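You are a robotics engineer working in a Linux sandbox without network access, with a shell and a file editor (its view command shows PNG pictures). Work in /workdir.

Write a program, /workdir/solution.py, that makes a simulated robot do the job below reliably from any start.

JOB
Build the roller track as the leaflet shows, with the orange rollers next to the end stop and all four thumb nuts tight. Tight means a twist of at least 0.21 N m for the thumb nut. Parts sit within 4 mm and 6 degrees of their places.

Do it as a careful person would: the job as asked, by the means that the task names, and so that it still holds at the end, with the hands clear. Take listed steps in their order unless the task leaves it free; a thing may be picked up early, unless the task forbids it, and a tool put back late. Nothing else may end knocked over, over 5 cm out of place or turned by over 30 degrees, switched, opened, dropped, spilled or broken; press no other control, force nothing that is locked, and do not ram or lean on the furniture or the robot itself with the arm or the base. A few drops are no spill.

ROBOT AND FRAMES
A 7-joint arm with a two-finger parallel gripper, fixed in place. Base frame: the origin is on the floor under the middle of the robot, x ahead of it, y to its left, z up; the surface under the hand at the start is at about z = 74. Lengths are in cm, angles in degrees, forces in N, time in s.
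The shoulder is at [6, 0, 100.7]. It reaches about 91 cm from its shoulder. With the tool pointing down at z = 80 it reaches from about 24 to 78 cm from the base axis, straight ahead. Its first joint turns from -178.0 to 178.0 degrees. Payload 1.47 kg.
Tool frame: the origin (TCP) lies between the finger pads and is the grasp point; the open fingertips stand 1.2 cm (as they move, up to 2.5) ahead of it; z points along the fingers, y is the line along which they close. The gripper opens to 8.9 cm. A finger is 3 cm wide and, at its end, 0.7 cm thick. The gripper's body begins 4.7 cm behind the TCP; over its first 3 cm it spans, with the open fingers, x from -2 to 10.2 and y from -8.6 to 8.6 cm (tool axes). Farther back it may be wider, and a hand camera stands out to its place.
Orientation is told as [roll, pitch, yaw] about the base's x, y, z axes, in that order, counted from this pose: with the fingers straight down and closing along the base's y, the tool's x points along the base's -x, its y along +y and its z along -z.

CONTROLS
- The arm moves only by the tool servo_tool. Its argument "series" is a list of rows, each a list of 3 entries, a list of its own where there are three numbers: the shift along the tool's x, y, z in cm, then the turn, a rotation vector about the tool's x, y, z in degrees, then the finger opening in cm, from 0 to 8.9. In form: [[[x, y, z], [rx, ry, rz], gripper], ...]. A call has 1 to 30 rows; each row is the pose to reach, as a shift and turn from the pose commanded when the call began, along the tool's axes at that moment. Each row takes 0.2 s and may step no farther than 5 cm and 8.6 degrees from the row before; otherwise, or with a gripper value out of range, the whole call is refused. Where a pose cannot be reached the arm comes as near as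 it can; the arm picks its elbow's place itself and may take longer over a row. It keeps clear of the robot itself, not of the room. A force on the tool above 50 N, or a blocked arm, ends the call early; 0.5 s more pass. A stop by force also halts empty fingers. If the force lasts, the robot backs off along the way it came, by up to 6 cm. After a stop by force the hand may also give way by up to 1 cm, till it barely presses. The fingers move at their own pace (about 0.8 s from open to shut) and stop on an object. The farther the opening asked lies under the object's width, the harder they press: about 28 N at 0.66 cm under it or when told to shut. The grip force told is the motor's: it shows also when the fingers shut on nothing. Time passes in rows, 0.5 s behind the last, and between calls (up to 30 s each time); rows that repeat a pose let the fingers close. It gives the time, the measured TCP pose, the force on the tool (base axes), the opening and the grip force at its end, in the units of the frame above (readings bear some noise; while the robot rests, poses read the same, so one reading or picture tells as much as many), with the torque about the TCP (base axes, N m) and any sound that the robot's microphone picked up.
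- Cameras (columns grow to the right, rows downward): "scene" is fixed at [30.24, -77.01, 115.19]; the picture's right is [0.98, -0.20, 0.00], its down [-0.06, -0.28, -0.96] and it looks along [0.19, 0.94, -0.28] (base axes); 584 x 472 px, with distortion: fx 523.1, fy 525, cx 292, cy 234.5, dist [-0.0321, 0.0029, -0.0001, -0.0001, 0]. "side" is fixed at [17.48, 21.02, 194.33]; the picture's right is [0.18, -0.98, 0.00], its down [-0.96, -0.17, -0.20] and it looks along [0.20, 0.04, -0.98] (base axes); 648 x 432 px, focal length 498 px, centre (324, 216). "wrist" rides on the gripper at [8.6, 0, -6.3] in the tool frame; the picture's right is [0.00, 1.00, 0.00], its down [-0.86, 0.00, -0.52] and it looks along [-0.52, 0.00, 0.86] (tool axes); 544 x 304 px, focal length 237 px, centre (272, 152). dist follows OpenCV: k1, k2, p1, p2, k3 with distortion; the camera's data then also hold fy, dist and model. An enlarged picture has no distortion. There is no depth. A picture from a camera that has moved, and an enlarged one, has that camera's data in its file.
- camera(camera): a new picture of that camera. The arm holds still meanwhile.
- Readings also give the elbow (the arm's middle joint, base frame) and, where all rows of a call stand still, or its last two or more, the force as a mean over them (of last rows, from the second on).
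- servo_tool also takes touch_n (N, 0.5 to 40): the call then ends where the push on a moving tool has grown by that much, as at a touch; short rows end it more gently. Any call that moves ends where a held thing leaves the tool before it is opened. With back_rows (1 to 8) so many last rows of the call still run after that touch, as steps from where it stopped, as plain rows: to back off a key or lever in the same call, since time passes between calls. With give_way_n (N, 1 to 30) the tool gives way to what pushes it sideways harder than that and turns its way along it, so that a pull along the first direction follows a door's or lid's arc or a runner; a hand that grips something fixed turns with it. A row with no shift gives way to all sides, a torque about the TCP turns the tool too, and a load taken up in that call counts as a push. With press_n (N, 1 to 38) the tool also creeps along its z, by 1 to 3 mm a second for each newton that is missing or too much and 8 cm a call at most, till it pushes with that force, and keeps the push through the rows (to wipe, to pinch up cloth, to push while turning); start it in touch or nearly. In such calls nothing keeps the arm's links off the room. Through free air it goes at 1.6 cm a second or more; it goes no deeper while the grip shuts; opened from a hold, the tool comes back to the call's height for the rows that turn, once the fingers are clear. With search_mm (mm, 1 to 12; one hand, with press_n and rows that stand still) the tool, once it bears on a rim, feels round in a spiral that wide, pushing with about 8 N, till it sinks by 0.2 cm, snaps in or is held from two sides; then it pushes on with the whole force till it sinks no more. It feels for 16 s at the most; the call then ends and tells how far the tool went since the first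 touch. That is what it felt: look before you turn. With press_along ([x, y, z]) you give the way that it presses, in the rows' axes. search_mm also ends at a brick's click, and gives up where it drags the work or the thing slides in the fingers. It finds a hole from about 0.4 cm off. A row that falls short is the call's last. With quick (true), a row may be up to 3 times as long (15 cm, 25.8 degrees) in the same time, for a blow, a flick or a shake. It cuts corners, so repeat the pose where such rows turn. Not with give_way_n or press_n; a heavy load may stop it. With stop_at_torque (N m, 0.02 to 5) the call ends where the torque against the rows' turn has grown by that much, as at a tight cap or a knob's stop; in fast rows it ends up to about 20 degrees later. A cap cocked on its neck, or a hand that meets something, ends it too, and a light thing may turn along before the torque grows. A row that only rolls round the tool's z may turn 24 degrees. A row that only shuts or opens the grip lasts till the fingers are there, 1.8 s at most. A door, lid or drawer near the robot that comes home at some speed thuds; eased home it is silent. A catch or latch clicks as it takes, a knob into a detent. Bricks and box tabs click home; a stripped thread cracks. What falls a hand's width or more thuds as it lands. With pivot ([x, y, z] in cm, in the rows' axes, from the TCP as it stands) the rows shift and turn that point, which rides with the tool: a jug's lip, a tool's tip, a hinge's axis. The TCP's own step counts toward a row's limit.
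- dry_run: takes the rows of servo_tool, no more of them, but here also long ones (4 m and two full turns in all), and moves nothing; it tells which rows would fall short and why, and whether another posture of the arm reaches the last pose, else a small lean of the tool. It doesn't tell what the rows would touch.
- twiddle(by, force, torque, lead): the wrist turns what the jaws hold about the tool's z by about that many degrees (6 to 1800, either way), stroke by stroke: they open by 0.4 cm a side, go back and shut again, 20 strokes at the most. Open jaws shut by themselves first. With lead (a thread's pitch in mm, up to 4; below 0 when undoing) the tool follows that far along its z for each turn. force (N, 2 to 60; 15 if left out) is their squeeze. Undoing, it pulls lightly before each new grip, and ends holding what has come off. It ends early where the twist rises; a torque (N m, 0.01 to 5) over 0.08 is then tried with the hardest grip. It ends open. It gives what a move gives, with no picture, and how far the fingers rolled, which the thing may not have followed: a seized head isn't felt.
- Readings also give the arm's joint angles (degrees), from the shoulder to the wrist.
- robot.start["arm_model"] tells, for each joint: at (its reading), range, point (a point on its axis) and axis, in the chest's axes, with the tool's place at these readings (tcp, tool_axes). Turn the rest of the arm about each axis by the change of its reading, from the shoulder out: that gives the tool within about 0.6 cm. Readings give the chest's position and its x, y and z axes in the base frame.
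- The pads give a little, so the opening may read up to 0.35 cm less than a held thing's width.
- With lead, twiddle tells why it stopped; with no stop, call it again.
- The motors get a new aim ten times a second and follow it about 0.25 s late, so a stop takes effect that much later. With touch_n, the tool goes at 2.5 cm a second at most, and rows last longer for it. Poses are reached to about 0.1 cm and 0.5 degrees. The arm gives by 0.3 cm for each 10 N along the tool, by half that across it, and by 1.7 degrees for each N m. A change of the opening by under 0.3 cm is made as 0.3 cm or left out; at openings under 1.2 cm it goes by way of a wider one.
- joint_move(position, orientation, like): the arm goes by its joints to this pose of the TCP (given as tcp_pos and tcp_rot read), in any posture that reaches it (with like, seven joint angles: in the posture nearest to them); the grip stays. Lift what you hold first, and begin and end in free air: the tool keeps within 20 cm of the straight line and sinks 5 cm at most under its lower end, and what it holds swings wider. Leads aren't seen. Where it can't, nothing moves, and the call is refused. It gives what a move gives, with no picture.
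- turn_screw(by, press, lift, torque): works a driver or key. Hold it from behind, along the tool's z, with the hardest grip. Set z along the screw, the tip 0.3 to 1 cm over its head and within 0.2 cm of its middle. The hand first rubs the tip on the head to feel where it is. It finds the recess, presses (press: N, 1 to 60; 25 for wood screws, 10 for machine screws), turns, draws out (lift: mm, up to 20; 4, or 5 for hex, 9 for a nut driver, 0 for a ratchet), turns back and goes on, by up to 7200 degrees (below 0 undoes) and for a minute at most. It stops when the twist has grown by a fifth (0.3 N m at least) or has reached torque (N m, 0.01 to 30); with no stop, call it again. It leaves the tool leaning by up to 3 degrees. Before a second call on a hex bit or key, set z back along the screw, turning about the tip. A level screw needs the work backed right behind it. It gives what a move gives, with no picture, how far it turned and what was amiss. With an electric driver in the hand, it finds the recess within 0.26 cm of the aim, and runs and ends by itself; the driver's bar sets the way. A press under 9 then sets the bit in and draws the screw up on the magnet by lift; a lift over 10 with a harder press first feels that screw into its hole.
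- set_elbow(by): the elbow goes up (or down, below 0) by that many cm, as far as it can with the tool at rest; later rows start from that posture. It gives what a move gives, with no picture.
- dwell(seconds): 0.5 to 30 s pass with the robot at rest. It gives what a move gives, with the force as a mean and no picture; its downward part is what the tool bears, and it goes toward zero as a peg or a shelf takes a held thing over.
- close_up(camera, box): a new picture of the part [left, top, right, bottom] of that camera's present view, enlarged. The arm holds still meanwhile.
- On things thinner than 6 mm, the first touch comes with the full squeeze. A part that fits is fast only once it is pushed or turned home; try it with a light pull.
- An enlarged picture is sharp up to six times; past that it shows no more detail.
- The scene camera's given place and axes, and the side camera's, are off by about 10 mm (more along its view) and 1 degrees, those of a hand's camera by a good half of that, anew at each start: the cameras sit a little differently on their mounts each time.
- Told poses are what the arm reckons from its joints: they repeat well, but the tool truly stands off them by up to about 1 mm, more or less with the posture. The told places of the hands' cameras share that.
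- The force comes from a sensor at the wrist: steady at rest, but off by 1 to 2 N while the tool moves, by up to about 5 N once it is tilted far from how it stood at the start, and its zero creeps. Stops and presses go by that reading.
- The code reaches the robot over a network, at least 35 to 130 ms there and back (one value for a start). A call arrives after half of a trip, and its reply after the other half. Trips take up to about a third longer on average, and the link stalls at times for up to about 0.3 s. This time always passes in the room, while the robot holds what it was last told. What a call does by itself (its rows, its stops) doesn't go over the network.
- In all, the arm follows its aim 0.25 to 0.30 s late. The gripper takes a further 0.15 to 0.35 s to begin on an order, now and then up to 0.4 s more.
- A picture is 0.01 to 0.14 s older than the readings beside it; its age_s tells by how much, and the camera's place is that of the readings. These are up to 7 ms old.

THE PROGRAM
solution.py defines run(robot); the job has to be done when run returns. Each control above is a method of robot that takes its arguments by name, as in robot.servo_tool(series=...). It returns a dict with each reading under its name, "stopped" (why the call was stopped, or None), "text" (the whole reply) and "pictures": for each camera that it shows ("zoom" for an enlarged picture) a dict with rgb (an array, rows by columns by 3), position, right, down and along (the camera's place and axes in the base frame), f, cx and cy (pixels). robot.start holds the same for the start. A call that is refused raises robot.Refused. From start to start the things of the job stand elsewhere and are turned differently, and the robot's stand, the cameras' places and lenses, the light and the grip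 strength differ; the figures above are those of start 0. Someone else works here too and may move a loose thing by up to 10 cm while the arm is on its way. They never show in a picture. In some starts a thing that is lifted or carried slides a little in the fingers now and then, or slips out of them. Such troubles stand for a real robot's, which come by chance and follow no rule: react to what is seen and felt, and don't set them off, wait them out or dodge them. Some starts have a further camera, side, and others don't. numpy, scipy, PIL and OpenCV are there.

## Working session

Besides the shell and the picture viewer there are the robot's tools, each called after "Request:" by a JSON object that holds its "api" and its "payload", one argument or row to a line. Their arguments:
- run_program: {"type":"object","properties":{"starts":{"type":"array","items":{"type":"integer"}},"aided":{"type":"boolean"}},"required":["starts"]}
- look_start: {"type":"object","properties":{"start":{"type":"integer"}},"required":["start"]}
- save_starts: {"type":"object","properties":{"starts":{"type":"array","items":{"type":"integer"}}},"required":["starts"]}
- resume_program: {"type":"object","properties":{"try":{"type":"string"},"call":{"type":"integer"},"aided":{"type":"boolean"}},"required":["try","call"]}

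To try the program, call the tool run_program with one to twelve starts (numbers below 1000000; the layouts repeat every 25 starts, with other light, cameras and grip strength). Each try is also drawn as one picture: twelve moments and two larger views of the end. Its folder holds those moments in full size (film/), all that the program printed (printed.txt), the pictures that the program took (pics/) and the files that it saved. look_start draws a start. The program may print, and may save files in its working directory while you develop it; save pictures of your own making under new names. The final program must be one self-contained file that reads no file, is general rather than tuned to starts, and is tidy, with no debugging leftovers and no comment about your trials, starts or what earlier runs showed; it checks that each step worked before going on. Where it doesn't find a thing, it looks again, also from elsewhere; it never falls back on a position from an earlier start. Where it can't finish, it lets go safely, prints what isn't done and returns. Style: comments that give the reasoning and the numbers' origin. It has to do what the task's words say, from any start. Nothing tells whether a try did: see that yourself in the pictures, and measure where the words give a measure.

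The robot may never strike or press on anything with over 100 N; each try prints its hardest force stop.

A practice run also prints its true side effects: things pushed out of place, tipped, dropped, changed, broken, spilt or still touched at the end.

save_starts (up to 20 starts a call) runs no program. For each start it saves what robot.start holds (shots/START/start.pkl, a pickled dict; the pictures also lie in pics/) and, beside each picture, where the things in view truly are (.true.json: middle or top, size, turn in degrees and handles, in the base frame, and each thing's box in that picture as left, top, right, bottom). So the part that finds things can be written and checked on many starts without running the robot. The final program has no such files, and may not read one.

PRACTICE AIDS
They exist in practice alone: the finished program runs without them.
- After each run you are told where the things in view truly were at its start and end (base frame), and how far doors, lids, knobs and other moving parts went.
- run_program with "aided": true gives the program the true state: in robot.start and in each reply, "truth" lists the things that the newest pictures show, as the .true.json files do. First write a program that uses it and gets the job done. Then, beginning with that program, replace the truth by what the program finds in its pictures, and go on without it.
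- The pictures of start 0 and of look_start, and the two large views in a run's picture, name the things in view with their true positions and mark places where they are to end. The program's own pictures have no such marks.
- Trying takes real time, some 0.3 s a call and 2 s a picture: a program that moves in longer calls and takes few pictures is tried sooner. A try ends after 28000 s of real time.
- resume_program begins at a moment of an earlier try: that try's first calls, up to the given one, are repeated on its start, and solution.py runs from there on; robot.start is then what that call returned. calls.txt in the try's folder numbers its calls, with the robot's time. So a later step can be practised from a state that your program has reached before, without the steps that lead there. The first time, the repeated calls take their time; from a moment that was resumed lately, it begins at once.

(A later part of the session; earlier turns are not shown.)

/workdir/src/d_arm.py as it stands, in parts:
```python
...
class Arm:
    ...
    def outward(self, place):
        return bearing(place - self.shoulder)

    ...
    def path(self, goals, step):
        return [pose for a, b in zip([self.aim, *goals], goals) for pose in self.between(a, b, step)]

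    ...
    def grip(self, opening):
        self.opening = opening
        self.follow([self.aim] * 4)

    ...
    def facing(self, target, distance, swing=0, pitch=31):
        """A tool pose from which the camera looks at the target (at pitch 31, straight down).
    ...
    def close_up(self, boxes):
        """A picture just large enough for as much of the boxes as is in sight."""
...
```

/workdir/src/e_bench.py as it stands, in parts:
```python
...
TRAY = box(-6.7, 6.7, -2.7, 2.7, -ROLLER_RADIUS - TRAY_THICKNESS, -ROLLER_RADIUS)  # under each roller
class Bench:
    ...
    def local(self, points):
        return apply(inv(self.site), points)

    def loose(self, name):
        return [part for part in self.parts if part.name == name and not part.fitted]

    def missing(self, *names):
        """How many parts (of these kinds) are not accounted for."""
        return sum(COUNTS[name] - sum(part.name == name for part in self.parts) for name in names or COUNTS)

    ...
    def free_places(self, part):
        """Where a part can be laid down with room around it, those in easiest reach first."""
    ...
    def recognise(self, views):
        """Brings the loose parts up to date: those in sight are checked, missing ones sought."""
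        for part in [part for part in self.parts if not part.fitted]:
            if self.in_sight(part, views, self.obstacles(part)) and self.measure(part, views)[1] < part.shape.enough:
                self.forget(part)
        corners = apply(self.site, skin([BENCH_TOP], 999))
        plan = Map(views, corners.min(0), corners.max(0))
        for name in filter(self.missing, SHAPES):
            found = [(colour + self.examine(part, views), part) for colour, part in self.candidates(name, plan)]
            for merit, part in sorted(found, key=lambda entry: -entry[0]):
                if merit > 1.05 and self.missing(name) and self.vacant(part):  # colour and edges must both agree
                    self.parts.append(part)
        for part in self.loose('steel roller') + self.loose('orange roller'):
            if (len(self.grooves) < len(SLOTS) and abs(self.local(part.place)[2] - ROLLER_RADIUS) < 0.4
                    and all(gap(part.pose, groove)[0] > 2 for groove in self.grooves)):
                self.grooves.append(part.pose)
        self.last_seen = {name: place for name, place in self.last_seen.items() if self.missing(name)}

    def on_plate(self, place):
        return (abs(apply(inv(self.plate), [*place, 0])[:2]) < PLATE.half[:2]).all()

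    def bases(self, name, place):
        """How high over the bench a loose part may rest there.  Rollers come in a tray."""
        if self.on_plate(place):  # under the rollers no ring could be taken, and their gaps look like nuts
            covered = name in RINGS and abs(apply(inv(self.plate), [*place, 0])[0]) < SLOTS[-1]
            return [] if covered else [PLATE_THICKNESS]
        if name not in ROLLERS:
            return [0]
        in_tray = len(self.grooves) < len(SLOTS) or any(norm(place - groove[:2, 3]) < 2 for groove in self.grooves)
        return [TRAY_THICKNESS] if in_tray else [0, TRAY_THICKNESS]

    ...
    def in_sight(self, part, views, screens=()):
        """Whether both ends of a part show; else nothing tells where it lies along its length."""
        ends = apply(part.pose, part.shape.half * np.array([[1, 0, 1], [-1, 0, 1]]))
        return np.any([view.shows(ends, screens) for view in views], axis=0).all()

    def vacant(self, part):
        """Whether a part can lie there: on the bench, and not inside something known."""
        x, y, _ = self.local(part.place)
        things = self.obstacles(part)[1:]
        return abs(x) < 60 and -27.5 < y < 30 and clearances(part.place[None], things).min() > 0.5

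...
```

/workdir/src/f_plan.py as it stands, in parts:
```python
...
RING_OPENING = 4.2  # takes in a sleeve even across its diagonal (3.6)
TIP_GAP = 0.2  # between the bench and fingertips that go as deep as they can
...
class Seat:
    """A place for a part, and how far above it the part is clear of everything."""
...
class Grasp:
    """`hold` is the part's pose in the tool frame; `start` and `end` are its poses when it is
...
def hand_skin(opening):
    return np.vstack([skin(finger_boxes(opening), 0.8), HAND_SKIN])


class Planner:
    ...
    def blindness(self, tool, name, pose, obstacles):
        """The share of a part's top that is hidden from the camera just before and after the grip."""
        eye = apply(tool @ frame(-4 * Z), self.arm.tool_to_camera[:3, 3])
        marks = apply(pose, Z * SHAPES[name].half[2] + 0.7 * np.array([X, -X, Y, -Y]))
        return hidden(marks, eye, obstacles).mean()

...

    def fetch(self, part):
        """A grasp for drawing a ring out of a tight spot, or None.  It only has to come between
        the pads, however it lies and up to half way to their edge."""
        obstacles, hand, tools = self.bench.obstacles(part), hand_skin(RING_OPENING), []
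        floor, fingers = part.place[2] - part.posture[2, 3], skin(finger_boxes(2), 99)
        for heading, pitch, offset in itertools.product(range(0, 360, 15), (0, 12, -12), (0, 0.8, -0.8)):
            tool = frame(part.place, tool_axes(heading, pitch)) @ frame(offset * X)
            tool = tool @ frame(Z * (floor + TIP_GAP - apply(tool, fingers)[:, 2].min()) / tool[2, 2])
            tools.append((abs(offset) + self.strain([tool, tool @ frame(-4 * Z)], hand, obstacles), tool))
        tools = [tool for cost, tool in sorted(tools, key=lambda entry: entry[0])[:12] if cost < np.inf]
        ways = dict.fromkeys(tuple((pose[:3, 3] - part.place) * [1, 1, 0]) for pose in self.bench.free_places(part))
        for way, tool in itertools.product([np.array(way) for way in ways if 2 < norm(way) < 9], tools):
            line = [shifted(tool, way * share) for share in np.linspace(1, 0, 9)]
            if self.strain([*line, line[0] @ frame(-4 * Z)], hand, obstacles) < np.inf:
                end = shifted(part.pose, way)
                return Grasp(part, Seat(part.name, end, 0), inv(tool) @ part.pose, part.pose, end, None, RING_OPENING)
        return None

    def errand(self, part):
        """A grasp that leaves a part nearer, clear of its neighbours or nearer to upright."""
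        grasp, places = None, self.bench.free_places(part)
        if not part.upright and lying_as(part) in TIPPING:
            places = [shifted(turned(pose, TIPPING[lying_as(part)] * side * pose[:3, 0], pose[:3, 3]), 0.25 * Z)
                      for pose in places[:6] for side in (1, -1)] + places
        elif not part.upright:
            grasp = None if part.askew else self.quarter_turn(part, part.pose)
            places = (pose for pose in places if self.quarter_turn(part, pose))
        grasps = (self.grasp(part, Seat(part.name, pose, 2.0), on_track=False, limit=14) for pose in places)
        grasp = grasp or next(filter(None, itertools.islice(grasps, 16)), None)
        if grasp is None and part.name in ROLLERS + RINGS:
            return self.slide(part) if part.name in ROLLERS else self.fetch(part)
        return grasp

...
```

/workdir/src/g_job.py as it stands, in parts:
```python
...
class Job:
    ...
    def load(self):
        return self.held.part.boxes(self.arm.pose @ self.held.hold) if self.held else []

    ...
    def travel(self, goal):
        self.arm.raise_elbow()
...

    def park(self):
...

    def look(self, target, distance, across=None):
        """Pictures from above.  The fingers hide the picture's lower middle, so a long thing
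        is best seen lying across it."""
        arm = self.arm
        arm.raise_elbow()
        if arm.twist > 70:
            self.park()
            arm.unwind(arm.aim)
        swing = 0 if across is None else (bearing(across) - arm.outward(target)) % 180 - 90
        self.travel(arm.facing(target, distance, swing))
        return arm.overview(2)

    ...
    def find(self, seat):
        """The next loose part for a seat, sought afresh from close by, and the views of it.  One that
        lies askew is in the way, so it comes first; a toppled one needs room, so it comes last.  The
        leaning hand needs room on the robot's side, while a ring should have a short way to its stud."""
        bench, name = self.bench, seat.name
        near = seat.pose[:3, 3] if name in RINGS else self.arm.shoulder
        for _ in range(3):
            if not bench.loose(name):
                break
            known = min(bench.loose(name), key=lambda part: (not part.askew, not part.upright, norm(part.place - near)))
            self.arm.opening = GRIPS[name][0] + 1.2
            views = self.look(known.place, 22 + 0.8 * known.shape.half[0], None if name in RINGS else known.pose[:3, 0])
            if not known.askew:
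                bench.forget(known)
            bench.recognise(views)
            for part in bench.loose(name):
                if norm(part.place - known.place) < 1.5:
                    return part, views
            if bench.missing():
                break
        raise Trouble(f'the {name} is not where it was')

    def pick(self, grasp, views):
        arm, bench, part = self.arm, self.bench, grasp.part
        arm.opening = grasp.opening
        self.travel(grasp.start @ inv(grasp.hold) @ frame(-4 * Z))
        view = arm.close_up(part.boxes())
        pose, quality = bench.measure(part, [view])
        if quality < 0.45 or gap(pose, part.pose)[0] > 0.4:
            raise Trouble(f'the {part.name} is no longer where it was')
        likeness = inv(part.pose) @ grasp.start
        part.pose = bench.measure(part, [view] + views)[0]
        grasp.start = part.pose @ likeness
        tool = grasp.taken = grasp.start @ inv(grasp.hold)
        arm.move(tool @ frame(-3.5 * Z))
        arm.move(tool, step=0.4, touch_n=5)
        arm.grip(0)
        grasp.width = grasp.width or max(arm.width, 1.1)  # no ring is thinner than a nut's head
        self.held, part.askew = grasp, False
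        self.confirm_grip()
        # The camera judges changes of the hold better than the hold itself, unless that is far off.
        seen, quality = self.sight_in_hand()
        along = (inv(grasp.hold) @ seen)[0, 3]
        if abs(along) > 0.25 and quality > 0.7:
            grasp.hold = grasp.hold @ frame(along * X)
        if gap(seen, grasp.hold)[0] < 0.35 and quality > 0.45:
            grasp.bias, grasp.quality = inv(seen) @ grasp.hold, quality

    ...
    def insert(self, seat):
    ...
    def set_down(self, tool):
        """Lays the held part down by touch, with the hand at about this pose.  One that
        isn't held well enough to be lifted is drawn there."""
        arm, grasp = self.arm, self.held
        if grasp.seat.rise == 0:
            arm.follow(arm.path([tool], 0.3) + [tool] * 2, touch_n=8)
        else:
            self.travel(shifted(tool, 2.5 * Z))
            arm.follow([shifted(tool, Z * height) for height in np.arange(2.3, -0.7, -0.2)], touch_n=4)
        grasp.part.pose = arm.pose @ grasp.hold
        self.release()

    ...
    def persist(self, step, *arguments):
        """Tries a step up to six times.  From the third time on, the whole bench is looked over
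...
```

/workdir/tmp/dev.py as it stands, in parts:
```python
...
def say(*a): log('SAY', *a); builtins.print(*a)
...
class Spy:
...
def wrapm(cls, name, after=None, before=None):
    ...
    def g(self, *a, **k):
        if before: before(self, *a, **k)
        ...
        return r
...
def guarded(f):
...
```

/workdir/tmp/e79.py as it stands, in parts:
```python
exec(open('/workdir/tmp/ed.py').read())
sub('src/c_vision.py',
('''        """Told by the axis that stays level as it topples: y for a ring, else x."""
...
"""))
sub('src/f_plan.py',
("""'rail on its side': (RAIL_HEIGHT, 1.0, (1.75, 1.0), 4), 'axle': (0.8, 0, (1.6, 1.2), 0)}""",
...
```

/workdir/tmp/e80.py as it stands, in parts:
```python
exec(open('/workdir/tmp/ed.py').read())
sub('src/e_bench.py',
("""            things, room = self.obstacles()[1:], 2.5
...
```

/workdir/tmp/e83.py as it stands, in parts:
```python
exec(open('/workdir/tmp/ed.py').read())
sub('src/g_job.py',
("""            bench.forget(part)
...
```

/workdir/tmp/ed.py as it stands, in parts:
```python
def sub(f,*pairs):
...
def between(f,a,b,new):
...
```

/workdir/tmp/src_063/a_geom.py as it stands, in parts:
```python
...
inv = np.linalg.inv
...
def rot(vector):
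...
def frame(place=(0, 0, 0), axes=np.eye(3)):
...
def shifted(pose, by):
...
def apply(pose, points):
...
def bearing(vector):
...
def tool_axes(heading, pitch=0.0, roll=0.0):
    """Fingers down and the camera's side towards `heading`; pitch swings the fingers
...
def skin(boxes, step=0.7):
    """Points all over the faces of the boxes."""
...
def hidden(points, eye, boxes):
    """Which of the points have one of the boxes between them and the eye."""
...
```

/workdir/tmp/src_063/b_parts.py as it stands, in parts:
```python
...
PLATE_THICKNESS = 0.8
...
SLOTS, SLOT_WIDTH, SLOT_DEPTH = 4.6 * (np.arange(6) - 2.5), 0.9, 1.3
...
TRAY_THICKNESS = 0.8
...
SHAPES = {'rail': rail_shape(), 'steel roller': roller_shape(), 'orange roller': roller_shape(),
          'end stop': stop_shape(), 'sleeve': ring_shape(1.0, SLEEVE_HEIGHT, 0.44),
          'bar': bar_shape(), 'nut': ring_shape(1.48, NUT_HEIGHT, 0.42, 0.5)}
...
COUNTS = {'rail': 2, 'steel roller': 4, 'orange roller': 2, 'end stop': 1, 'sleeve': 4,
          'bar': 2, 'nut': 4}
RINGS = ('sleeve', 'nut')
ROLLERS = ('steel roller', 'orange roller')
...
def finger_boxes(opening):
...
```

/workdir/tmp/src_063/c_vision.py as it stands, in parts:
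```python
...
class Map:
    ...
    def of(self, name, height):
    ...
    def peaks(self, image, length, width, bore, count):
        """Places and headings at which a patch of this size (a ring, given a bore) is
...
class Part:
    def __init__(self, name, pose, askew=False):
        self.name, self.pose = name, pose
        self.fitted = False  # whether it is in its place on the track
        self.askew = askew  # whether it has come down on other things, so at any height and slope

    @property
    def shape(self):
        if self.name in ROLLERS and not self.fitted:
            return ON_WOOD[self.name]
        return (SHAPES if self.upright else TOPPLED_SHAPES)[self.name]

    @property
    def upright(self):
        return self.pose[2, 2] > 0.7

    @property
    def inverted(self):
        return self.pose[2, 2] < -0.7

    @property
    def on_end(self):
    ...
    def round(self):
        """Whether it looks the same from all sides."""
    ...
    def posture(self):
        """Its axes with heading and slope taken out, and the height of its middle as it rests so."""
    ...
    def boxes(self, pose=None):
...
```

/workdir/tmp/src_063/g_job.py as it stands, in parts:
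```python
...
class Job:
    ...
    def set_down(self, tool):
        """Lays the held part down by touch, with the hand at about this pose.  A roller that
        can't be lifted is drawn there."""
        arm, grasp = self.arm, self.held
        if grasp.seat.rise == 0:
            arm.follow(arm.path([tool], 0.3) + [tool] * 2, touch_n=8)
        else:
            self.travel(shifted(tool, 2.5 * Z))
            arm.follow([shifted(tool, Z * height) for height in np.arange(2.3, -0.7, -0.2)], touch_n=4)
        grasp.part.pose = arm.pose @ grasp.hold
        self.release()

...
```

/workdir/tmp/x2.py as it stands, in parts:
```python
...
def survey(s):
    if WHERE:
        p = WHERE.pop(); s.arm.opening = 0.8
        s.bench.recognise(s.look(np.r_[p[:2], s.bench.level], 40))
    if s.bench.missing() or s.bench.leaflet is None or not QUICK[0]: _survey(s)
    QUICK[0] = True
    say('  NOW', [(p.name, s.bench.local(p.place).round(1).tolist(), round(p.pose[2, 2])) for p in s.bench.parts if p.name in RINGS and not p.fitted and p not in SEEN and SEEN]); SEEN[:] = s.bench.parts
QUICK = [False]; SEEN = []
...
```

View /workdir/tmp/m.png

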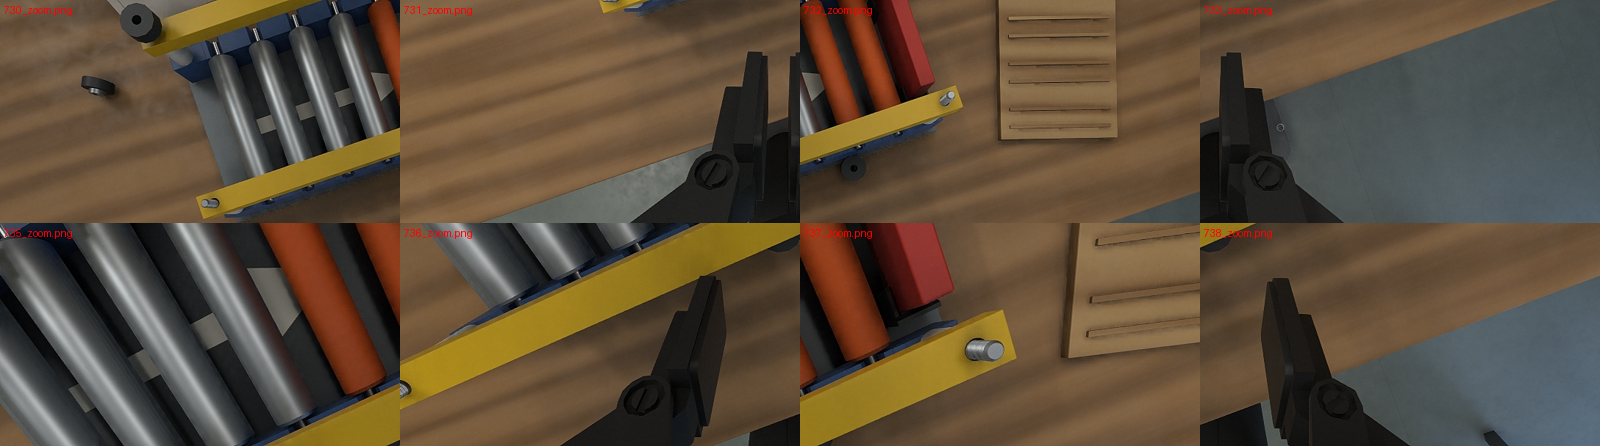

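```bash
cd /workdir; cp -r src tmp/src_068; python3 - <<'EOF'
import sys; sys.path.insert(0,'tmp')
from ed import sub, between
between('src/f_plan.py', '    def fetch(self, part):', '    def errand(self, part):', '''    def fetch(self, part):
        """A grasp for taking a ring out of a tight spot, or None.  The ring only has to come between
        the pads, however it lies and up to half way to their edge.  The fingertips may stay over
        the plate's or the tray's rim."""
        obstacles, hand, fingers = self.bench.obstacles(part), hand_skin(RING_OPENING), skin(finger_boxes(2), 99)
        floor, tools = part.place[2] - part.posture[2, 3] + TIP_GAP, []

        def strain(tool):
            return self.strain([tool, tool @ frame(-4 * Z), shifted(tool, 4 * Z)], hand, obstacles)

        for heading, pitch, offset, rim in itertools.product(range(0, 360, 15), (0, 12, -12), (0, 0.8, -0.8), (0, 0.8)):
            tool = frame(part.place, tool_axes(heading, pitch)) @ frame(offset * X)
            tool = tool @ frame(Z * (floor + rim - apply(tool, fingers)[:, 2].min()) / tool[2, 2])
            cost = abs(offset) + 2 * rim + strain(tool) + 4 * self.blindness(tool, part.name, part.pose, obstacles)
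            tools += [(cost, tool)] * bool(cost < 8)
        ways = [pose[:3, 3] - part.place for pose in self.bench.free_places(part)[:64:4]]
        for (_, tool), way in itertools.product(sorted(tools, key=lambda entry: entry[0])[:12], ways):
            if strain(shifted(tool, way)) < 2.5:
                end = shifted(part.pose, way)
                return Grasp(part, Seat(part.name, end, 2.0), inv(tool) @ part.pose, part.pose, end, None, RING_OPENING)
        return None

''')
sub('src/f_plan.py', ('''        grasp, places = None, self.bench.free_places(part)
''','''        if part.vague:
            return self.fetch(part)
        grasp, places = None, self.bench.free_places(part)
'''))
sub('src/c_vision.py', ('''    @property
    def upright(self):
''','''    @property
    def vague(self):
        """Whether it is known by its colour alone."""
        return self.askew and self.name in RINGS

    @property
    def upright(self):
'''))
sub('src/e_bench.py', ('''                    self.parts.append(part)
        for part in self.loose('steel roller')''','''                    self.parts.append(part)
            if name in RINGS:
                self.recognise_leaning(name, plan)
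        for part in self.loose('steel roller')'''),
('''    def on_plate(self, place):
''','''    def recognise_leaning(self, name, plan):
        """A ring that leans on something has none of the usual outlines, so a spot of its colour
        has to do.  (Not on the plate, which is as grey.)"""
        for place, _, colour in plan.peaks(plan.of(name, self.level + 2), 2.6, 2.6, 0.01, COUNTS[name] + 6):
            if colour > 0.5 and self.missing(name) and not self.on_plate(place):
                middle = [*place, self.level + self.bases(name, place)[0] + SHAPES[name].half[0]]
                part = Part(name, frame(middle, rot(90 * Y)), askew=True)
                if self.vacant(part) and self.in_sight(part, plan.views, self.obstacles()):
                    self.parts.append(part)

    def on_plate(self, place):
'''),
('''        if self.on_plate(place):  # under the rollers no ring could be taken, and their gaps look like nuts
            covered = name in RINGS and abs(apply(inv(self.plate), [*place, 0])[0]) < SLOTS[-1]
            return [] if covered else [PLATE_THICKNESS]
        if name not in ROLLERS:
            return [0]
''','''        if self.on_plate(place):  # a ring could only be taken from its open end; elsewhere dark gaps look like nuts
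            return [] if name in RINGS and apply(inv(self.plate), [*place, 0])[0] > SLOTS[0] else [PLATE_THICKNESS]
        if name in RINGS:
            over = [abs(apply(inv(groove), [*place, 0])[:2]) < TRAY[1][:2] for groove in self.grooves]
            return [TRAY_THICKNESS * any(map(all, over))]
        if name not in ROLLERS:
            return [0]
'''))
sub('src/g_job.py', ('''with the hand at about this pose.  One that
        isn't held well enough to be lifted is drawn there."""''','''with the hand at about this pose.  A roller that
        can't be lifted is drawn there."""'''),
('''        """Pictures from above.  The fingers hide the picture's lower middle, so a long thing
        is best seen lying across it."""''','''        """Pictures from above.  The fingers hide the picture's lower middle, so a long thing is best
        seen lying across it.  For a small one the hand swings until the track is out of the way."""'''),
('''        swing = 0 if across is None else (bearing(across) - arm.outward(target)) % 180 - 90
        self.travel(arm.facing(target, distance, swing))
''','''        track = [piece for part in self.bench.parts if part.fitted for piece in part.boxes()]
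        for swing in (0, 80, -80) if across is None else [(bearing(across) - arm.outward(target)) % 180 - 90]:
            pose = arm.facing(target, distance, swing)
            if not hidden(target + np.array([X, -X, Y, -Y]), apply(pose, arm.tool_to_camera[:3, 3]), track).any():
                break
        self.travel(pose)
'''),
('''            if not known.askew:
''','''            if known.vague or not known.askew:
'''),
('''    def pick(self, grasp, views):
        arm, bench, part = self.arm, self.bench, grasp.part
        arm.opening = grasp.opening
        self.travel(grasp.start @ inv(grasp.hold) @ frame(-4 * Z))
        view = arm.close_up(part.boxes())
''','''    def take_aim(self, grasp, views):
        """Measures a part once more, from just before the grip."""
        bench, part = self.bench, grasp.part
        view = self.arm.close_up(part.boxes())
'''),
('''        grasp.start = part.pose @ likeness
        tool = grasp.taken''','''        grasp.start = part.pose @ likeness

    def pick(self, grasp, views):
        arm, part = self.arm, grasp.part
        arm.opening = grasp.opening
        self.travel(grasp.start @ inv(grasp.hold) @ frame(-4 * Z))
        if not part.vague:
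            self.take_aim(grasp, views)
        tool = grasp.taken'''))
sub('tmp/x2.py', ("round(p.pose[2, 2]))","round(p.pose[2, 2]), p.askew)"))
EOF
awk 'length>120' src/*.py
cat > tmp/x8.py <<'EOF'
def _skip(s, seat, *a): seat.twist = 0.3
Job.run_down = _skip; Job.pull_tight = _skip
wrapm(Planner, 'fetch', lambda s, g, part: say('  FETCH', part.name, part.vague, s.bench.local(part.place), g and s.bench.local(g.end[:3, 3]), f'cpu{CPU[0]:.1f}'))
def run(robot):
    job = load(robot, open('/workdir/tmp/x8.cfg').read().strip())
    def go():
        for seat in job.bench.seats:
            if seat.part is None: job.persist(job.complete, seat); say('IN', seat.name)
    guarded(go); job.park()
EOF
./mk.sh x8; grep STATE runs/068_start275/log.txt | tail -8 | tr '\n' ' '; echo /workdir/runs/068_start286/state_679.pkl > tmp/x8.cfg
```

```text
STATE 716 STATE 747 STATE 768 STATE 813 STATE 851 STATE 891 STATE 925 STATE 960 
```

Request:
{"api": "resume_program", "payload": {
  "try": "068_start286",
  "call": 679,
  "aided": true
}}

```text
start 286: the program ran to its end; ended at 1661 s after 206 calls; force stops 0; side effects: none; picture: runs/069_start286/film.png
truly, at the start (base frame, cm): slotted side rail middle [55.1, 8.0, 75.8], turned -3.0 degrees; guide bar middle [51.8, 20.1, 74.8], turned 0.0 degrees; slotted side rail middle [59.5, 14.6, 75.8], turned 6.0 degrees; guide bar middle [61.8, 29.7, 74.8], turned 173.0 degrees; steel roller middle [45.3, -45.3, 76.2], turned 0.0 degrees; steel roller middle [55.6, -48.7, 76.2], turned 0.0 degrees; steel roller middle [60.7, -50.3, 76.2], turned 0.0 degrees; steel roller middle [71.0, -53.7, 76.2], turned 0.0 degrees; brake roller middle [50.4, -47.0, 76.2], turned 0.0 degrees; brake roller middle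 [65.8, -52.0, 76.2], turned 0.0 degrees; spacer sleeve middle [36.4, -19.9, 75.5], turned 122.0 degrees; spacer sleeve middle [37.6, -14.7, 75.5], turned -85.0 degrees; spacer sleeve middle [60.3, -34.7, 75.5], turned 44.0 degrees; spacer sleeve middle [33.7, -38.1, 75.5], turned 56.0 degrees; end stop middle [37.3, -31.9, 77.1], turned -86.0 degrees; thumb nut middle [42.8, -2.2, 74.8], turned 21.0 degrees
truly, at the end (base frame, cm): slotted side rail middle [67.0, -14.0, 76.6], turned -90.0 degrees; guide bar middle [67.0, -14.0, 82.2], turned -90.0 degrees; slotted side rail middle [50.0, -14.0, 76.6], turned -90.0 degrees; guide bar middle [50.0, -14.1, 82.2], turned 90.0 degrees; steel roller middle [58.6, -2.5, 77.5], turned -90.0 degrees; steel roller middle [58.6, -7.1, 77.5], turned -90.0 degrees; steel roller middle [58.6, -11.7, 77.5], turned -90.0 degrees; steel roller middle [58.5, -16.3, 77.5], turned -90.0 degrees; brake roller middle [58.5, -20.9, 77.5], turned -90.0 degrees; brake roller middle [58.5, -25.5, 77.5], turned -90.0 degrees; spacer sleeve middle [67.0, -29.0, 79.9], turned -151.0 degrees; spacer sleeve middle [50.0, -29.0, 79.9], turned -133.0 degrees; spacer sleeve middle [67.1, 1.0, 79.9], turned 106.0 degrees; spacer sleeve middle [50.1, 1.0, 79.9], turned 135.0 degrees; end stop middle [58.5, -29.1, 77.9], turned -90.0 degrees; thumb nut middle [68.7, 12.9, 75.4], turned 64.0 degrees
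  FETCH nut False [  5.98 -11.14   0.  ] None cpu2.2
[684] Trouble: the nut cannot be gripped as its place needs
  FETCH nut False [  5.99 -11.15   0.  ] None cpu2.0
[696] Trouble: the nut cannot be gripped as its place needs
  FETCH nut False [  5.98 -11.15   0.  ] None cpu1.9
[743] Trouble: the nut cannot be gripped as its place needs
  FETCH nut False [  5.98 -11.15   0.  ] None cpu1.8
[790] Trouble: the nut cannot be gripped as its place needs
  FETCH nut False [  5.98 -11.15   0.  ] None cpu1.8
[835] Trouble: the nut cannot be gripped as its place needs
  FETCH nut False [  5.98 -11.14   0.  ] None cpu2.6
[883] Trouble: the nut cannot be gripped as its place needs
FAILED Trouble('six tries at one step have failed')
```

```bash
cd /workdir; cat mk.sh; wc -l src/*.py; ls runs | tail -20
```

```text
#!/bin/bash
# usage: mk.sh [experiment]  - builds solution.py, with the harness if an experiment is named
cd /workdir
if [ -n "$1" ]; then cat src/[a-y]_*.py tmp/dev.py tmp/$1.py > solution.py; else cat src/[a-z]_*.py > solution.py; fi
python3 -m py_compile solution.py && rm -rf __pycache__
   128 src/a_geom.py
   199 src/b_parts.py
   336 src/c_vision.py
   198 src/d_arm.py
   265 src/e_bench.py
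   321 src/f_plan.py
   497 src/g_job.py
     4 src/z_main.py
  1948 total
064_start225
065_start225
066_start225
067_start250
067_start251
067_start252
067_start253
067_start254
067_start255
067_start256
067_start257
067_start258
067_start259
067_start260
067_start261
068_start275
068_start278
068_start284
068_start286
069_start286
```

```bash
cd /workdir; cat src/f_plan.py
```

```text
# ---------------------------------------------------------------- choosing a grasp

PINCH = 0.9  # held no deeper than this, a rail or bar can rock between the fingertips
# For each part: its width between the pads; how far over its middle the fingers' depth is
# counted from; the depths to try, best first; and how far from its middle it may be held.
GRIPS = {'rail': (2.0, RAIL_HEIGHT / 2, (2.4, PINCH), 4), 'bar': (2.2, BAR_HEIGHT / 2, (1.35, PINCH), 4),
         'end stop': (1.6, STOP_HEIGHT / 2, (1.9,), 2),
         'steel roller': (2.7, 0, (0.85, 0.6, 0.4), 6), 'orange roller': (2.7, 0, (0.85, 0.6, 0.4), 6),
         'sleeve': (2.0, SLEEVE_HEIGHT / 2, (2.0,), 0), 'nut': (2.9, NUT_HEIGHT / 2, (1.3,), 0),
         'rail on its side': (RAIL_HEIGHT, 1.0, (1.75, 1.0), 4), 'bar on its side': (BAR_HEIGHT, 1.1, (1.9, PINCH), 4),
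         'end stop on its side': (STOP_HEIGHT, 0.8, (1.35,), 2), 'end stop on end': (1.6, 6.0, (1.9,), 0),
         'axle': (0.8, 0, (1.6, 1.2), 0)}
LONG = ('rail', 'bar')  # these go onto two studs at once
THREAD_LENGTH, THREAD_PLAY = 1.75, 0.21  # a stud's threaded end, and the play of a hole on it
FREE_TILT = 2.0  # what the play on the plain shank allows a rail
NUT_OPENING = 3.8
RING_OPENING = 4.2  # takes in a sleeve even across its diagonal (3.6)
TIP_GAP = 0.2  # between the bench and fingertips that go as deep as they can
# Set down this far aslant, a rail on its teeth or a bar on its side settles a quarter turn further.
TIPPING = {'rail': 40, 'bar on its side': 46}  # they balance at 29 and 36
# To stand other toppled parts up: the axis and width between the pads; how much wider they may
# open; the hand's pitches to start from (90 further on, the camera has to clear the bench); and
# how high the fingertips are before and after.  A rail has to turn about its length, so it is
# held by its middle tooth: the fingertips, 0.7 thick, just fit the slots.  The end stop is too
# long for that, so it is first stood on end; held near its top, it stays clear of the palm.
QUARTER_TURNS = {'sleeve': (1, 2.0, 1.2, (54,), (0, 0)), 'nut': (1, 2.9, 1.2, (54,), (0, 0)),
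                 'rail on its side': (0, SLOTS[1] - SLOTS[0] - SLOT_WIDTH, SLOT_WIDTH - 0.7, (54, 46, 62),
                                      (0, RAIL_HEIGHT - SLOT_DEPTH)),
                 'end stop on its side': (2, STOP_HEIGHT, 1.2, (54, 46), (0, 8.5)),
                 'end stop on end': (1, 1.6, 1.2, (54, 46), (7.5, 3.0))}


class Seat:
    """A place for a part, and how far above it the part is clear of everything."""

    def __init__(self, name, pose, rise):
        self.name, self.pose, self.rise = name, pose, rise
        self.part = None
        self.twist = 0.0  # what a nut in it has been seen to bear


class Grasp:
    """`hold` is the part's pose in the tool frame; `start` and `end` are its poses when it is
    taken and let go, as the hand sees them (a round part looks the same from many sides)."""

    def __init__(self, part, seat, hold, start, end, width, opening):
        self.part, self.seat, self.hold, self.start, self.end = part, seat, hold, start, end
        self.width, self.opening = width, opening  # the width is None where only the grip will tell it
        self.taken = None  # the tool's pose at the grip
        self.bias, self.quality = np.eye(4), 0.8  # of the camera's first sight of it in the fingers


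def bears_roller(hold):
    """Whether a roller's weight (2 N) can't turn it out of the pads.  They touch it along a line;
    with a friction of 0.4 at the weakest grip (20 N), that bears a lever of twice its length."""
    along = np.arange(-7.3, 7.35, 0.1)
    x, _, z = apply(hold, along[:, None] * X).T
    line = along[(abs(x) < 1.65) & (z < fingertip(2 * ROLLER_RADIUS))]
    return len(line) > 10 and abs(line.mean()) < 2 * 0.1 * len(line)


def holds(name):
    """The ways to hold a part, plainest first: (cost, hold, depth).  A pitch keeps the pads flat on it."""
    width, anchor, depths, farthest = GRIPS[name]
    ways = []
    for pitch, offset, depth in itertools.product(range(-40, 41, 5), range(-farthest, farthest + 1, 2), depths):
        axes = tool_axes(0, pitch)
        past = (depth - 1.6 * abs(axes[2, 0])) / -axes[2, 2]  # the pad's lower corner is at that depth
        tool = frame([offset, 0, anchor] - (fingertip(width) - past) * axes[:, 2], axes)
        if past > (-0.3 if name in ROLLERS else 0.3):  # the pad's middle line has to get about that far
            ways.append((abs(pitch) / 20 + abs(offset) / 3 + 0.7 * depths.index(depth), inv(tool), depth))
    return sorted(ways, key=lambda way: way[0])


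def lying_as(part):
    if part.upright or part.inverted or part.name in RINGS + ROLLERS:
        return part.name
    return part.name + (' on end' if part.on_end else ' on its side')


def toppled_holds(part):
    """The same for a toppled part, which is only carried.  A ring is taken from straight above."""
    if part.name in RINGS:
        tcp = Z * (TIP_GAP + fingertip(GRIPS[part.name][0]) - part.posture[2, 3])
        ways = [(0, inv(frame(tcp, tool_axes(0))), 0)]
    else:
        ways = holds(lying_as(part))
    return [(cost, hold @ frame(axes=rot(Z * turn) @ part.posture[:3, :3]), depth)
            for cost, hold, depth in ways for turn in (0, 180)]


def likenesses(name, pose):
    """The poses in which a part would look just the same, and how awkward each is."""
    turns = range(0, 360, 15) if name in RINGS else (0, 180)
    rolls = sorted(range(-45, 46, 5), key=abs) if name in ROLLERS else (0,)
    return [(abs(roll) / 15, pose @ frame(axes=rot(Z * turn) @ rot(X * roll))) for roll in rolls for turn in turns]


def hand_skin(opening):
    return np.vstack([skin(finger_boxes(opening), 0.8), HAND_SKIN])


class Planner:
    def __init__(self, arm, bench):
        self.arm, self.bench = arm, bench
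        self.shunned = []  # tool poses at which something went wrong

    def rocked(self, name, pose, hold, tilt, play):
        """The tool pose with the hand tipped about a rail's or bar's length.  The part tips
        along as far as its play on the studs allows; for the rest it rocks in the fingers."""
        half, along = SHAPES[name].half[2], self.bench.plate[:3, 0]
        engaged = np.clip(self.bench.plate[2, 3] + STUD_HEIGHT - pose[2, 3] + half, 0, 2 * half)
        allowed = min(tilt, np.degrees(np.arctan2(play, engaged)))
        part = turned(pose, along * allowed, pose[:3, 3] + Z * (engaged / 2 - half))
        return turned(part @ inv(hold), along * (tilt - allowed), apply(part, Z * (half - PINCH / 2)))

    def tool_for(self, name, pose, hold):
        """The tool pose that has a part at this pose, and the tilt that this takes where the
        far studs lie beyond the upright hand's reach."""
        if name not in LONG:
            return pose @ inv(hold), 0
        for tilt in np.arange(0, 25, 0.25):
            tool = self.rocked(name, pose, hold, tilt, THREAD_PLAY)
            if self.arm.spare(tool) > LEAST_SPARE + np.clip((tilt - FREE_TILT) / 3, 0, 1):  # rocking takes some room
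                break
        return tool, tilt

    def strain(self, tools, hand, obstacles):
        """How awkward it is to be at these poses; inf if the arm can't or the hand would touch."""
        if min(map(self.arm.spare, tools)) < LEAST_SPARE or not self.arm.reaches(tools[0], LEAST_SPARE):
            return np.inf
        if max(self.arm.spare(shifted(tools[0], Z * up)) for up in (5, 10)) > MOST_SPARE:  # the hand comes from above
            return np.inf
        room = np.ones(len(obstacles))
        for tool in tools:
            room = np.minimum(room, clearances(apply(tool, hand), obstacles))
            if room.min() < 0.12:
                return np.inf
        return (4 * (np.maximum(0.6 - room, 0) ** 2).sum() + (self.arm.swing(tools[0]) / 130) ** 4
                + max(0, 1 - self.arm.spare(tools[0]))
                + sum(1.5 for pose in self.shunned if np.less(gap(pose, tools[0]), (6, 20)).all()))

    def blindness(self, tool, name, pose, obstacles):
        """The share of a part's top that is hidden from the camera just before and after the grip."""
        eye = apply(tool @ frame(-4 * Z), self.arm.tool_to_camera[:3, 3])
        marks = apply(pose, Z * SHAPES[name].half[2] + 0.7 * np.array([X, -X, Y, -Y]))
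        return hidden(marks, eye, obstacles).mean()

    def stance(self, seat, hold, opening, obstacles, most_tilt, limit):
        """The cheapest way to have the hand at a seat, back out and lift: (cost, part's pose)."""
        hand, best = hand_skin(opening), None
        ways = likenesses(seat.name, seat.pose)
        for cost, alike in sorted(ways, key=lambda way: way[0] + abs(self.arm.swing(way[1] @ inv(hold))) / 1000):
            if cost >= limit:
                break
            tools, tilts = zip(*[self.tool_for(seat.name if most_tilt else None, shifted(alike, Z * up), hold)
                                 for up in (0, 1.2, seat.rise + 0.7)])
            if tilts[-1] <= most_tilt:
                backs = [tools[0] @ frame(-back * Z) for back in (1.2, 4)]
                if most_tilt:  # once it is off a fitted part, the hand may draw in
                    backs[1] = self.arm.within(backs[1])
                cost += min(tilts[-1], 4) / 2 + self.strain([*tools, *backs], hand, obstacles)
                if cost < limit:
                    cost += 4 * self.blindness(tools[0], seat.name, alike, obstacles)
                if cost < limit:
                    limit, best = cost, alike
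        return (np.inf, None) if best is None else (limit, best)

    def grasp(self, part, seat, on_track=True, limit=10.0):
        """The best grasp for bringing the part to the seat, or None."""
        obstacles, width, best = self.bench.obstacles(part), GRIPS[lying_as(part)][0], None
        for cost, hold, depth in holds(part.name) if part.upright else toppled_holds(part):
            if cost >= limit:
                break
            if part.name in ROLLERS and not bears_roller(hold):
                continue
            most_tilt = on_track * (20 if depth == PINCH else FREE_TILT)
            placing, end = self.stance(seat, hold, width + 0.6, obstacles, most_tilt, limit - cost)
            for extra, opening in ((0, width + 1.2), (0.4, width + 0.6)) if end is not None else ():
                total = cost + placing + extra
                taking, start = self.stance(Seat(part.name, part.pose, 3.3), hold, opening, obstacles, 0, limit - total)
                if start is not None:
                    limit = total + taking
                    best = Grasp(part, seat, hold, start, end, width, opening)
        return best

    def quarter_turn(self, part, pose):
        """The best grasp for turning a part that lies like this a quarter turn towards upright,
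        on the spot and about the line between the pads; or None."""
        axis, width, play, pitches, floors = QUARTER_TURNS[lying_as(part)]
        obstacles, best, limit = self.bench.obstacles(part), None, 8.0
        hand, fingers = hand_skin(width + play), skin(finger_boxes(width), 99)
        for pitch, side, (_, start) in itertools.product(pitches, (-90, 90), likenesses(part.name, pose)):
            before, after = (tool_axes(bearing(start[:3, axis]) + side, angle) for angle in (pitch, pitch - 90))
            turn = after @ before.T
            axes = turn @ start[:3, :3]
            if abs(start[2, axis]) > 0.1 or (part.name in ('rail', 'nut') and axes[2, 2] < start[2, 2]):
                continue
            # The TCP's place follows from how low the fingertips may go before and after.  Ending
            # 0.5 high lets the pads reach that much further, across a ring's middle.
            heights = abs(np.array([start[2, :3], axes[2]])) @ part.shape.half + [0, 0.5]
            end = frame(start[:3, 3] + Z * (heights[1] - heights[0]), axes)
            rises = TIP_GAP + np.array(floors) - heights - [(fingers @ tool[2]).min() for tool in (before, after)]
            hold = inv(frame(start[:3, 3] + np.linalg.solve([Z, turn[2], before[:, 1]], [*rises, 0]), before)) @ start
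            cost = sum(self.strain([tool, tool @ frame(-4 * Z)], hand, obstacles)
                       for tool in (start @ inv(hold), end @ inv(hold)))
            if cost < limit and clearances(skin(part.boxes(end)), obstacles[1:]).min() > 0.3:
                limit, best = cost, Grasp(part, Seat(part.name, end, 2.0), hold, start, end, width, width + play)
        return best

    def slide(self, part):
        """The best grasp for drawing a roller nearer along its length, or None.  Up to 5.3 from its
        middle the tray bears the weight, so any hold will do, even on the axle, 0.5 from the body."""
        obstacles, best, limit = self.bench.obstacles(part), None, 16.0
        nearer = part.pose[:3, 0] * np.sign(part.pose[:3, 0] @ (self.arm.shoulder - part.place))
        groove = min(self.bench.grooves, key=lambda groove: gap(groove, part.pose)[0], default=part.pose)
        drawn = np.clip((part.pose - groove)[:3, 3] @ nearer, 0, 5.3)
        on_axle = [(cost + 2.5, hold @ frame(9.4 * X), depth) for cost, hold, depth in holds('axle')
                   if hold[2, 0] > -0.01]  # the hand must not lean over the body
        for width, ways in ((GRIPS[part.name][0], holds(part.name)), (GRIPS['axle'][0], on_axle)):
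            hand = hand_skin(width + 0.7)
            for (cost, hold, _), (extra, start) in itertools.product(ways, likenesses(part.name, part.pose)):
                strain = 0
                for way in np.arange(0, 5.31 - drawn, 0.53):
                    if cost + extra + strain + 1.5 * drawn >= limit:
                        break
                    end = shifted(start, way * nearer)
                    tool = end @ inv(hold)
                    strain = max(strain, self.strain([tool, tool @ frame(-4 * Z)], hand, obstacles))
                    total = cost + extra + strain + 1.5 * (5.3 - way)
                    if way > 1 and total < limit:
                        limit, best = total, Grasp(part, Seat(part.name, end, 0), hold, start, end, width, width + 0.7)
        return best

    def fetch(self, part):
        """A grasp for taking a ring out of a tight spot, or None.  The ring only has to come between
        the pads, however it lies and up to half way to their edge.  The fingertips may stay over
        the plate's or the tray's rim."""
        obstacles, hand, fingers = self.bench.obstacles(part), hand_skin(RING_OPENING), skin(finger_boxes(2), 99)
        floor, tools = part.place[2] - part.posture[2, 3] + TIP_GAP, []

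        def strain(tool):
            return self.strain([tool, tool @ frame(-4 * Z), shifted(tool, 4 * Z)], hand, obstacles)

        for heading, pitch, offset, rim in itertools.product(range(0, 360, 15), (0, 12, -12), (0, 0.8, -0.8), (0, 0.8)):
            tool = frame(part.place, tool_axes(heading, pitch)) @ frame(offset * X)
            tool = tool @ frame(Z * (floor + rim - apply(tool, fingers)[:, 2].min()) / tool[2, 2])
            cost = abs(offset) + 2 * rim + strain(tool) + 4 * self.blindness(tool, part.name, part.pose, obstacles)
            tools += [(cost, tool)] * bool(cost < 8)
        ways = [pose[:3, 3] - part.place for pose in self.bench.free_places(part)[:64:4]]
        for (_, tool), way in itertools.product(sorted(tools, key=lambda entry: entry[0])[:12], ways):
            if strain(shifted(tool, way)) < 2.5:
                end = shifted(part.pose, way)
                return Grasp(part, Seat(part.name, end, 2.0), inv(tool) @ part.pose, part.pose, end, None, RING_OPENING)
        return None

    def errand(self, part):
        """A grasp that leaves a part nearer, clear of its neighbours or nearer to upright."""
        if part.vague:
            return self.fetch(part)
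        grasp, places = None, self.bench.free_places(part)
        if not part.upright and lying_as(part) in TIPPING:
            places = [shifted(turned(pose, TIPPING[lying_as(part)] * side * pose[:3, 0], pose[:3, 3]), 0.25 * Z)
                      for pose in places[:6] for side in (1, -1)] + places
        elif not part.upright:
            grasp = None if part.askew else self.quarter_turn(part, part.pose)
            places = (pose for pose in places if self.quarter_turn(part, pose))
        grasps = (self.grasp(part, Seat(part.name, pose, 2.0), on_track=False, limit=14) for pose in places)
        grasp = grasp or next(filter(None, itertools.islice(grasps, 16)), None)
        if grasp is None and part.name in ROLLERS + RINGS:
            return self.slide(part) if part.name in ROLLERS else self.fetch(part)
        return grasp

    def drag(self, part):
        """For a flat part: a tool pose with the shut fingers just over its middle, and the shift
        sideways that gives it the most room; or None."""
        obstacles, hand, side = self.bench.obstacles(part), hand_skin(0), rot(Z * part.heading)[:, 1]
        room = {way: clearances(skin(part.boxes(shifted(part.pose, way * side))), obstacles[1:], 2.0).min()
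                for way in sorted(np.arange(-3, 3.1, 0.25), key=abs)}
        way, height = max(room, key=room.get), part.posture[2, 3]
        if part.name in RINGS or height > 1.1 or room[way] < room[0] + 0.4:  # a taller one would tip
            return None
        for pitch, turn in itertools.product(sorted(range(-30, 31, 5), key=abs), (0, 180)):
            axes = tool_axes(part.heading + turn, pitch)
            tip = axes @ [-1.6 * np.sign(pitch), 0, fingertip(0)]  # the lowest point
            tool = frame(part.place + Z * (height + 0.6) - tip, axes)
            if self.strain([tool, shifted(tool, way * side), shifted(tool, 3 * Z)], hand, obstacles) < 2.5:
                return tool, way * side
        return None

    def stroke(self, seat):
        """Tool poses 4 degrees apart that turn a seated nut clockwise by up to 152 degrees.
        At a far stud the hand leans, so it has to swing about the stud, not its own axis."""
        obstacles, hand = self.bench.obstacles(seat.part), hand_skin(NUT_OPENING)
        away = self.arm.outward(seat.pose[:3, 3])
        for halves, (_, hold, _) in itertools.product(((76, 60, 44), (28, 16)), holds('nut')):
            for half, middle in itertools.product(halves, (0, 20, -20, 40, -40)):
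                tools = [frame(seat.pose[:3, 3], rot(Z * (away + middle - turn))) @ inv(hold)
                         for turn in range(-half, half + 1, 4)]
                if all(self.strain([tool, shifted(tool, Z), shifted(tool, Z) @ frame(-3 * Z)], hand, obstacles) < 2.5
                       for tool in tools[::-2]):
                    return tools
        raise Trouble('there is no room to turn the nut')


def leaflet_steps(plate):
    """The seats in the leaflet's order; of each kind the far ones come first."""
    def seat(name, x, y, height, rise=None, turn=0):
        half = SHAPES[name].half[2]
        return Seat(name, plate @ frame((x, y, height), rot(Z * turn)), rise or STUD_HEIGHT - height + half)

    sleeves, bars = RAIL_HEIGHT + SLEEVE_HEIGHT / 2, RAIL_HEIGHT + SLEEVE_HEIGHT + BAR_HEIGHT / 2
    return [*[seat('rail', 0, y, RAIL_HEIGHT / 2) for y in (STUD_Y, -STUD_Y)],
            *[seat('steel roller' if k < 4 else 'orange roller', x, 0, ROLLER_AXIS_HEIGHT,
                   RAIL_HEIGHT - ROLLER_AXIS_HEIGHT + ROLLER_RADIUS, 90) for k, x in enumerate(SLOTS)],
            seat('end stop', STUD_X, 0, STOP_HEIGHT / 2, 2.6, 90),
            *[seat('sleeve', x, y, sleeves) for x, y in STUDS],
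            *[seat('bar', 0, y, bars) for y in (STUD_Y, -STUD_Y)],
            *[seat('nut', x, y, bars + (BAR_HEIGHT + NUT_HEIGHT) / 2) for x, y in STUDS]]
```

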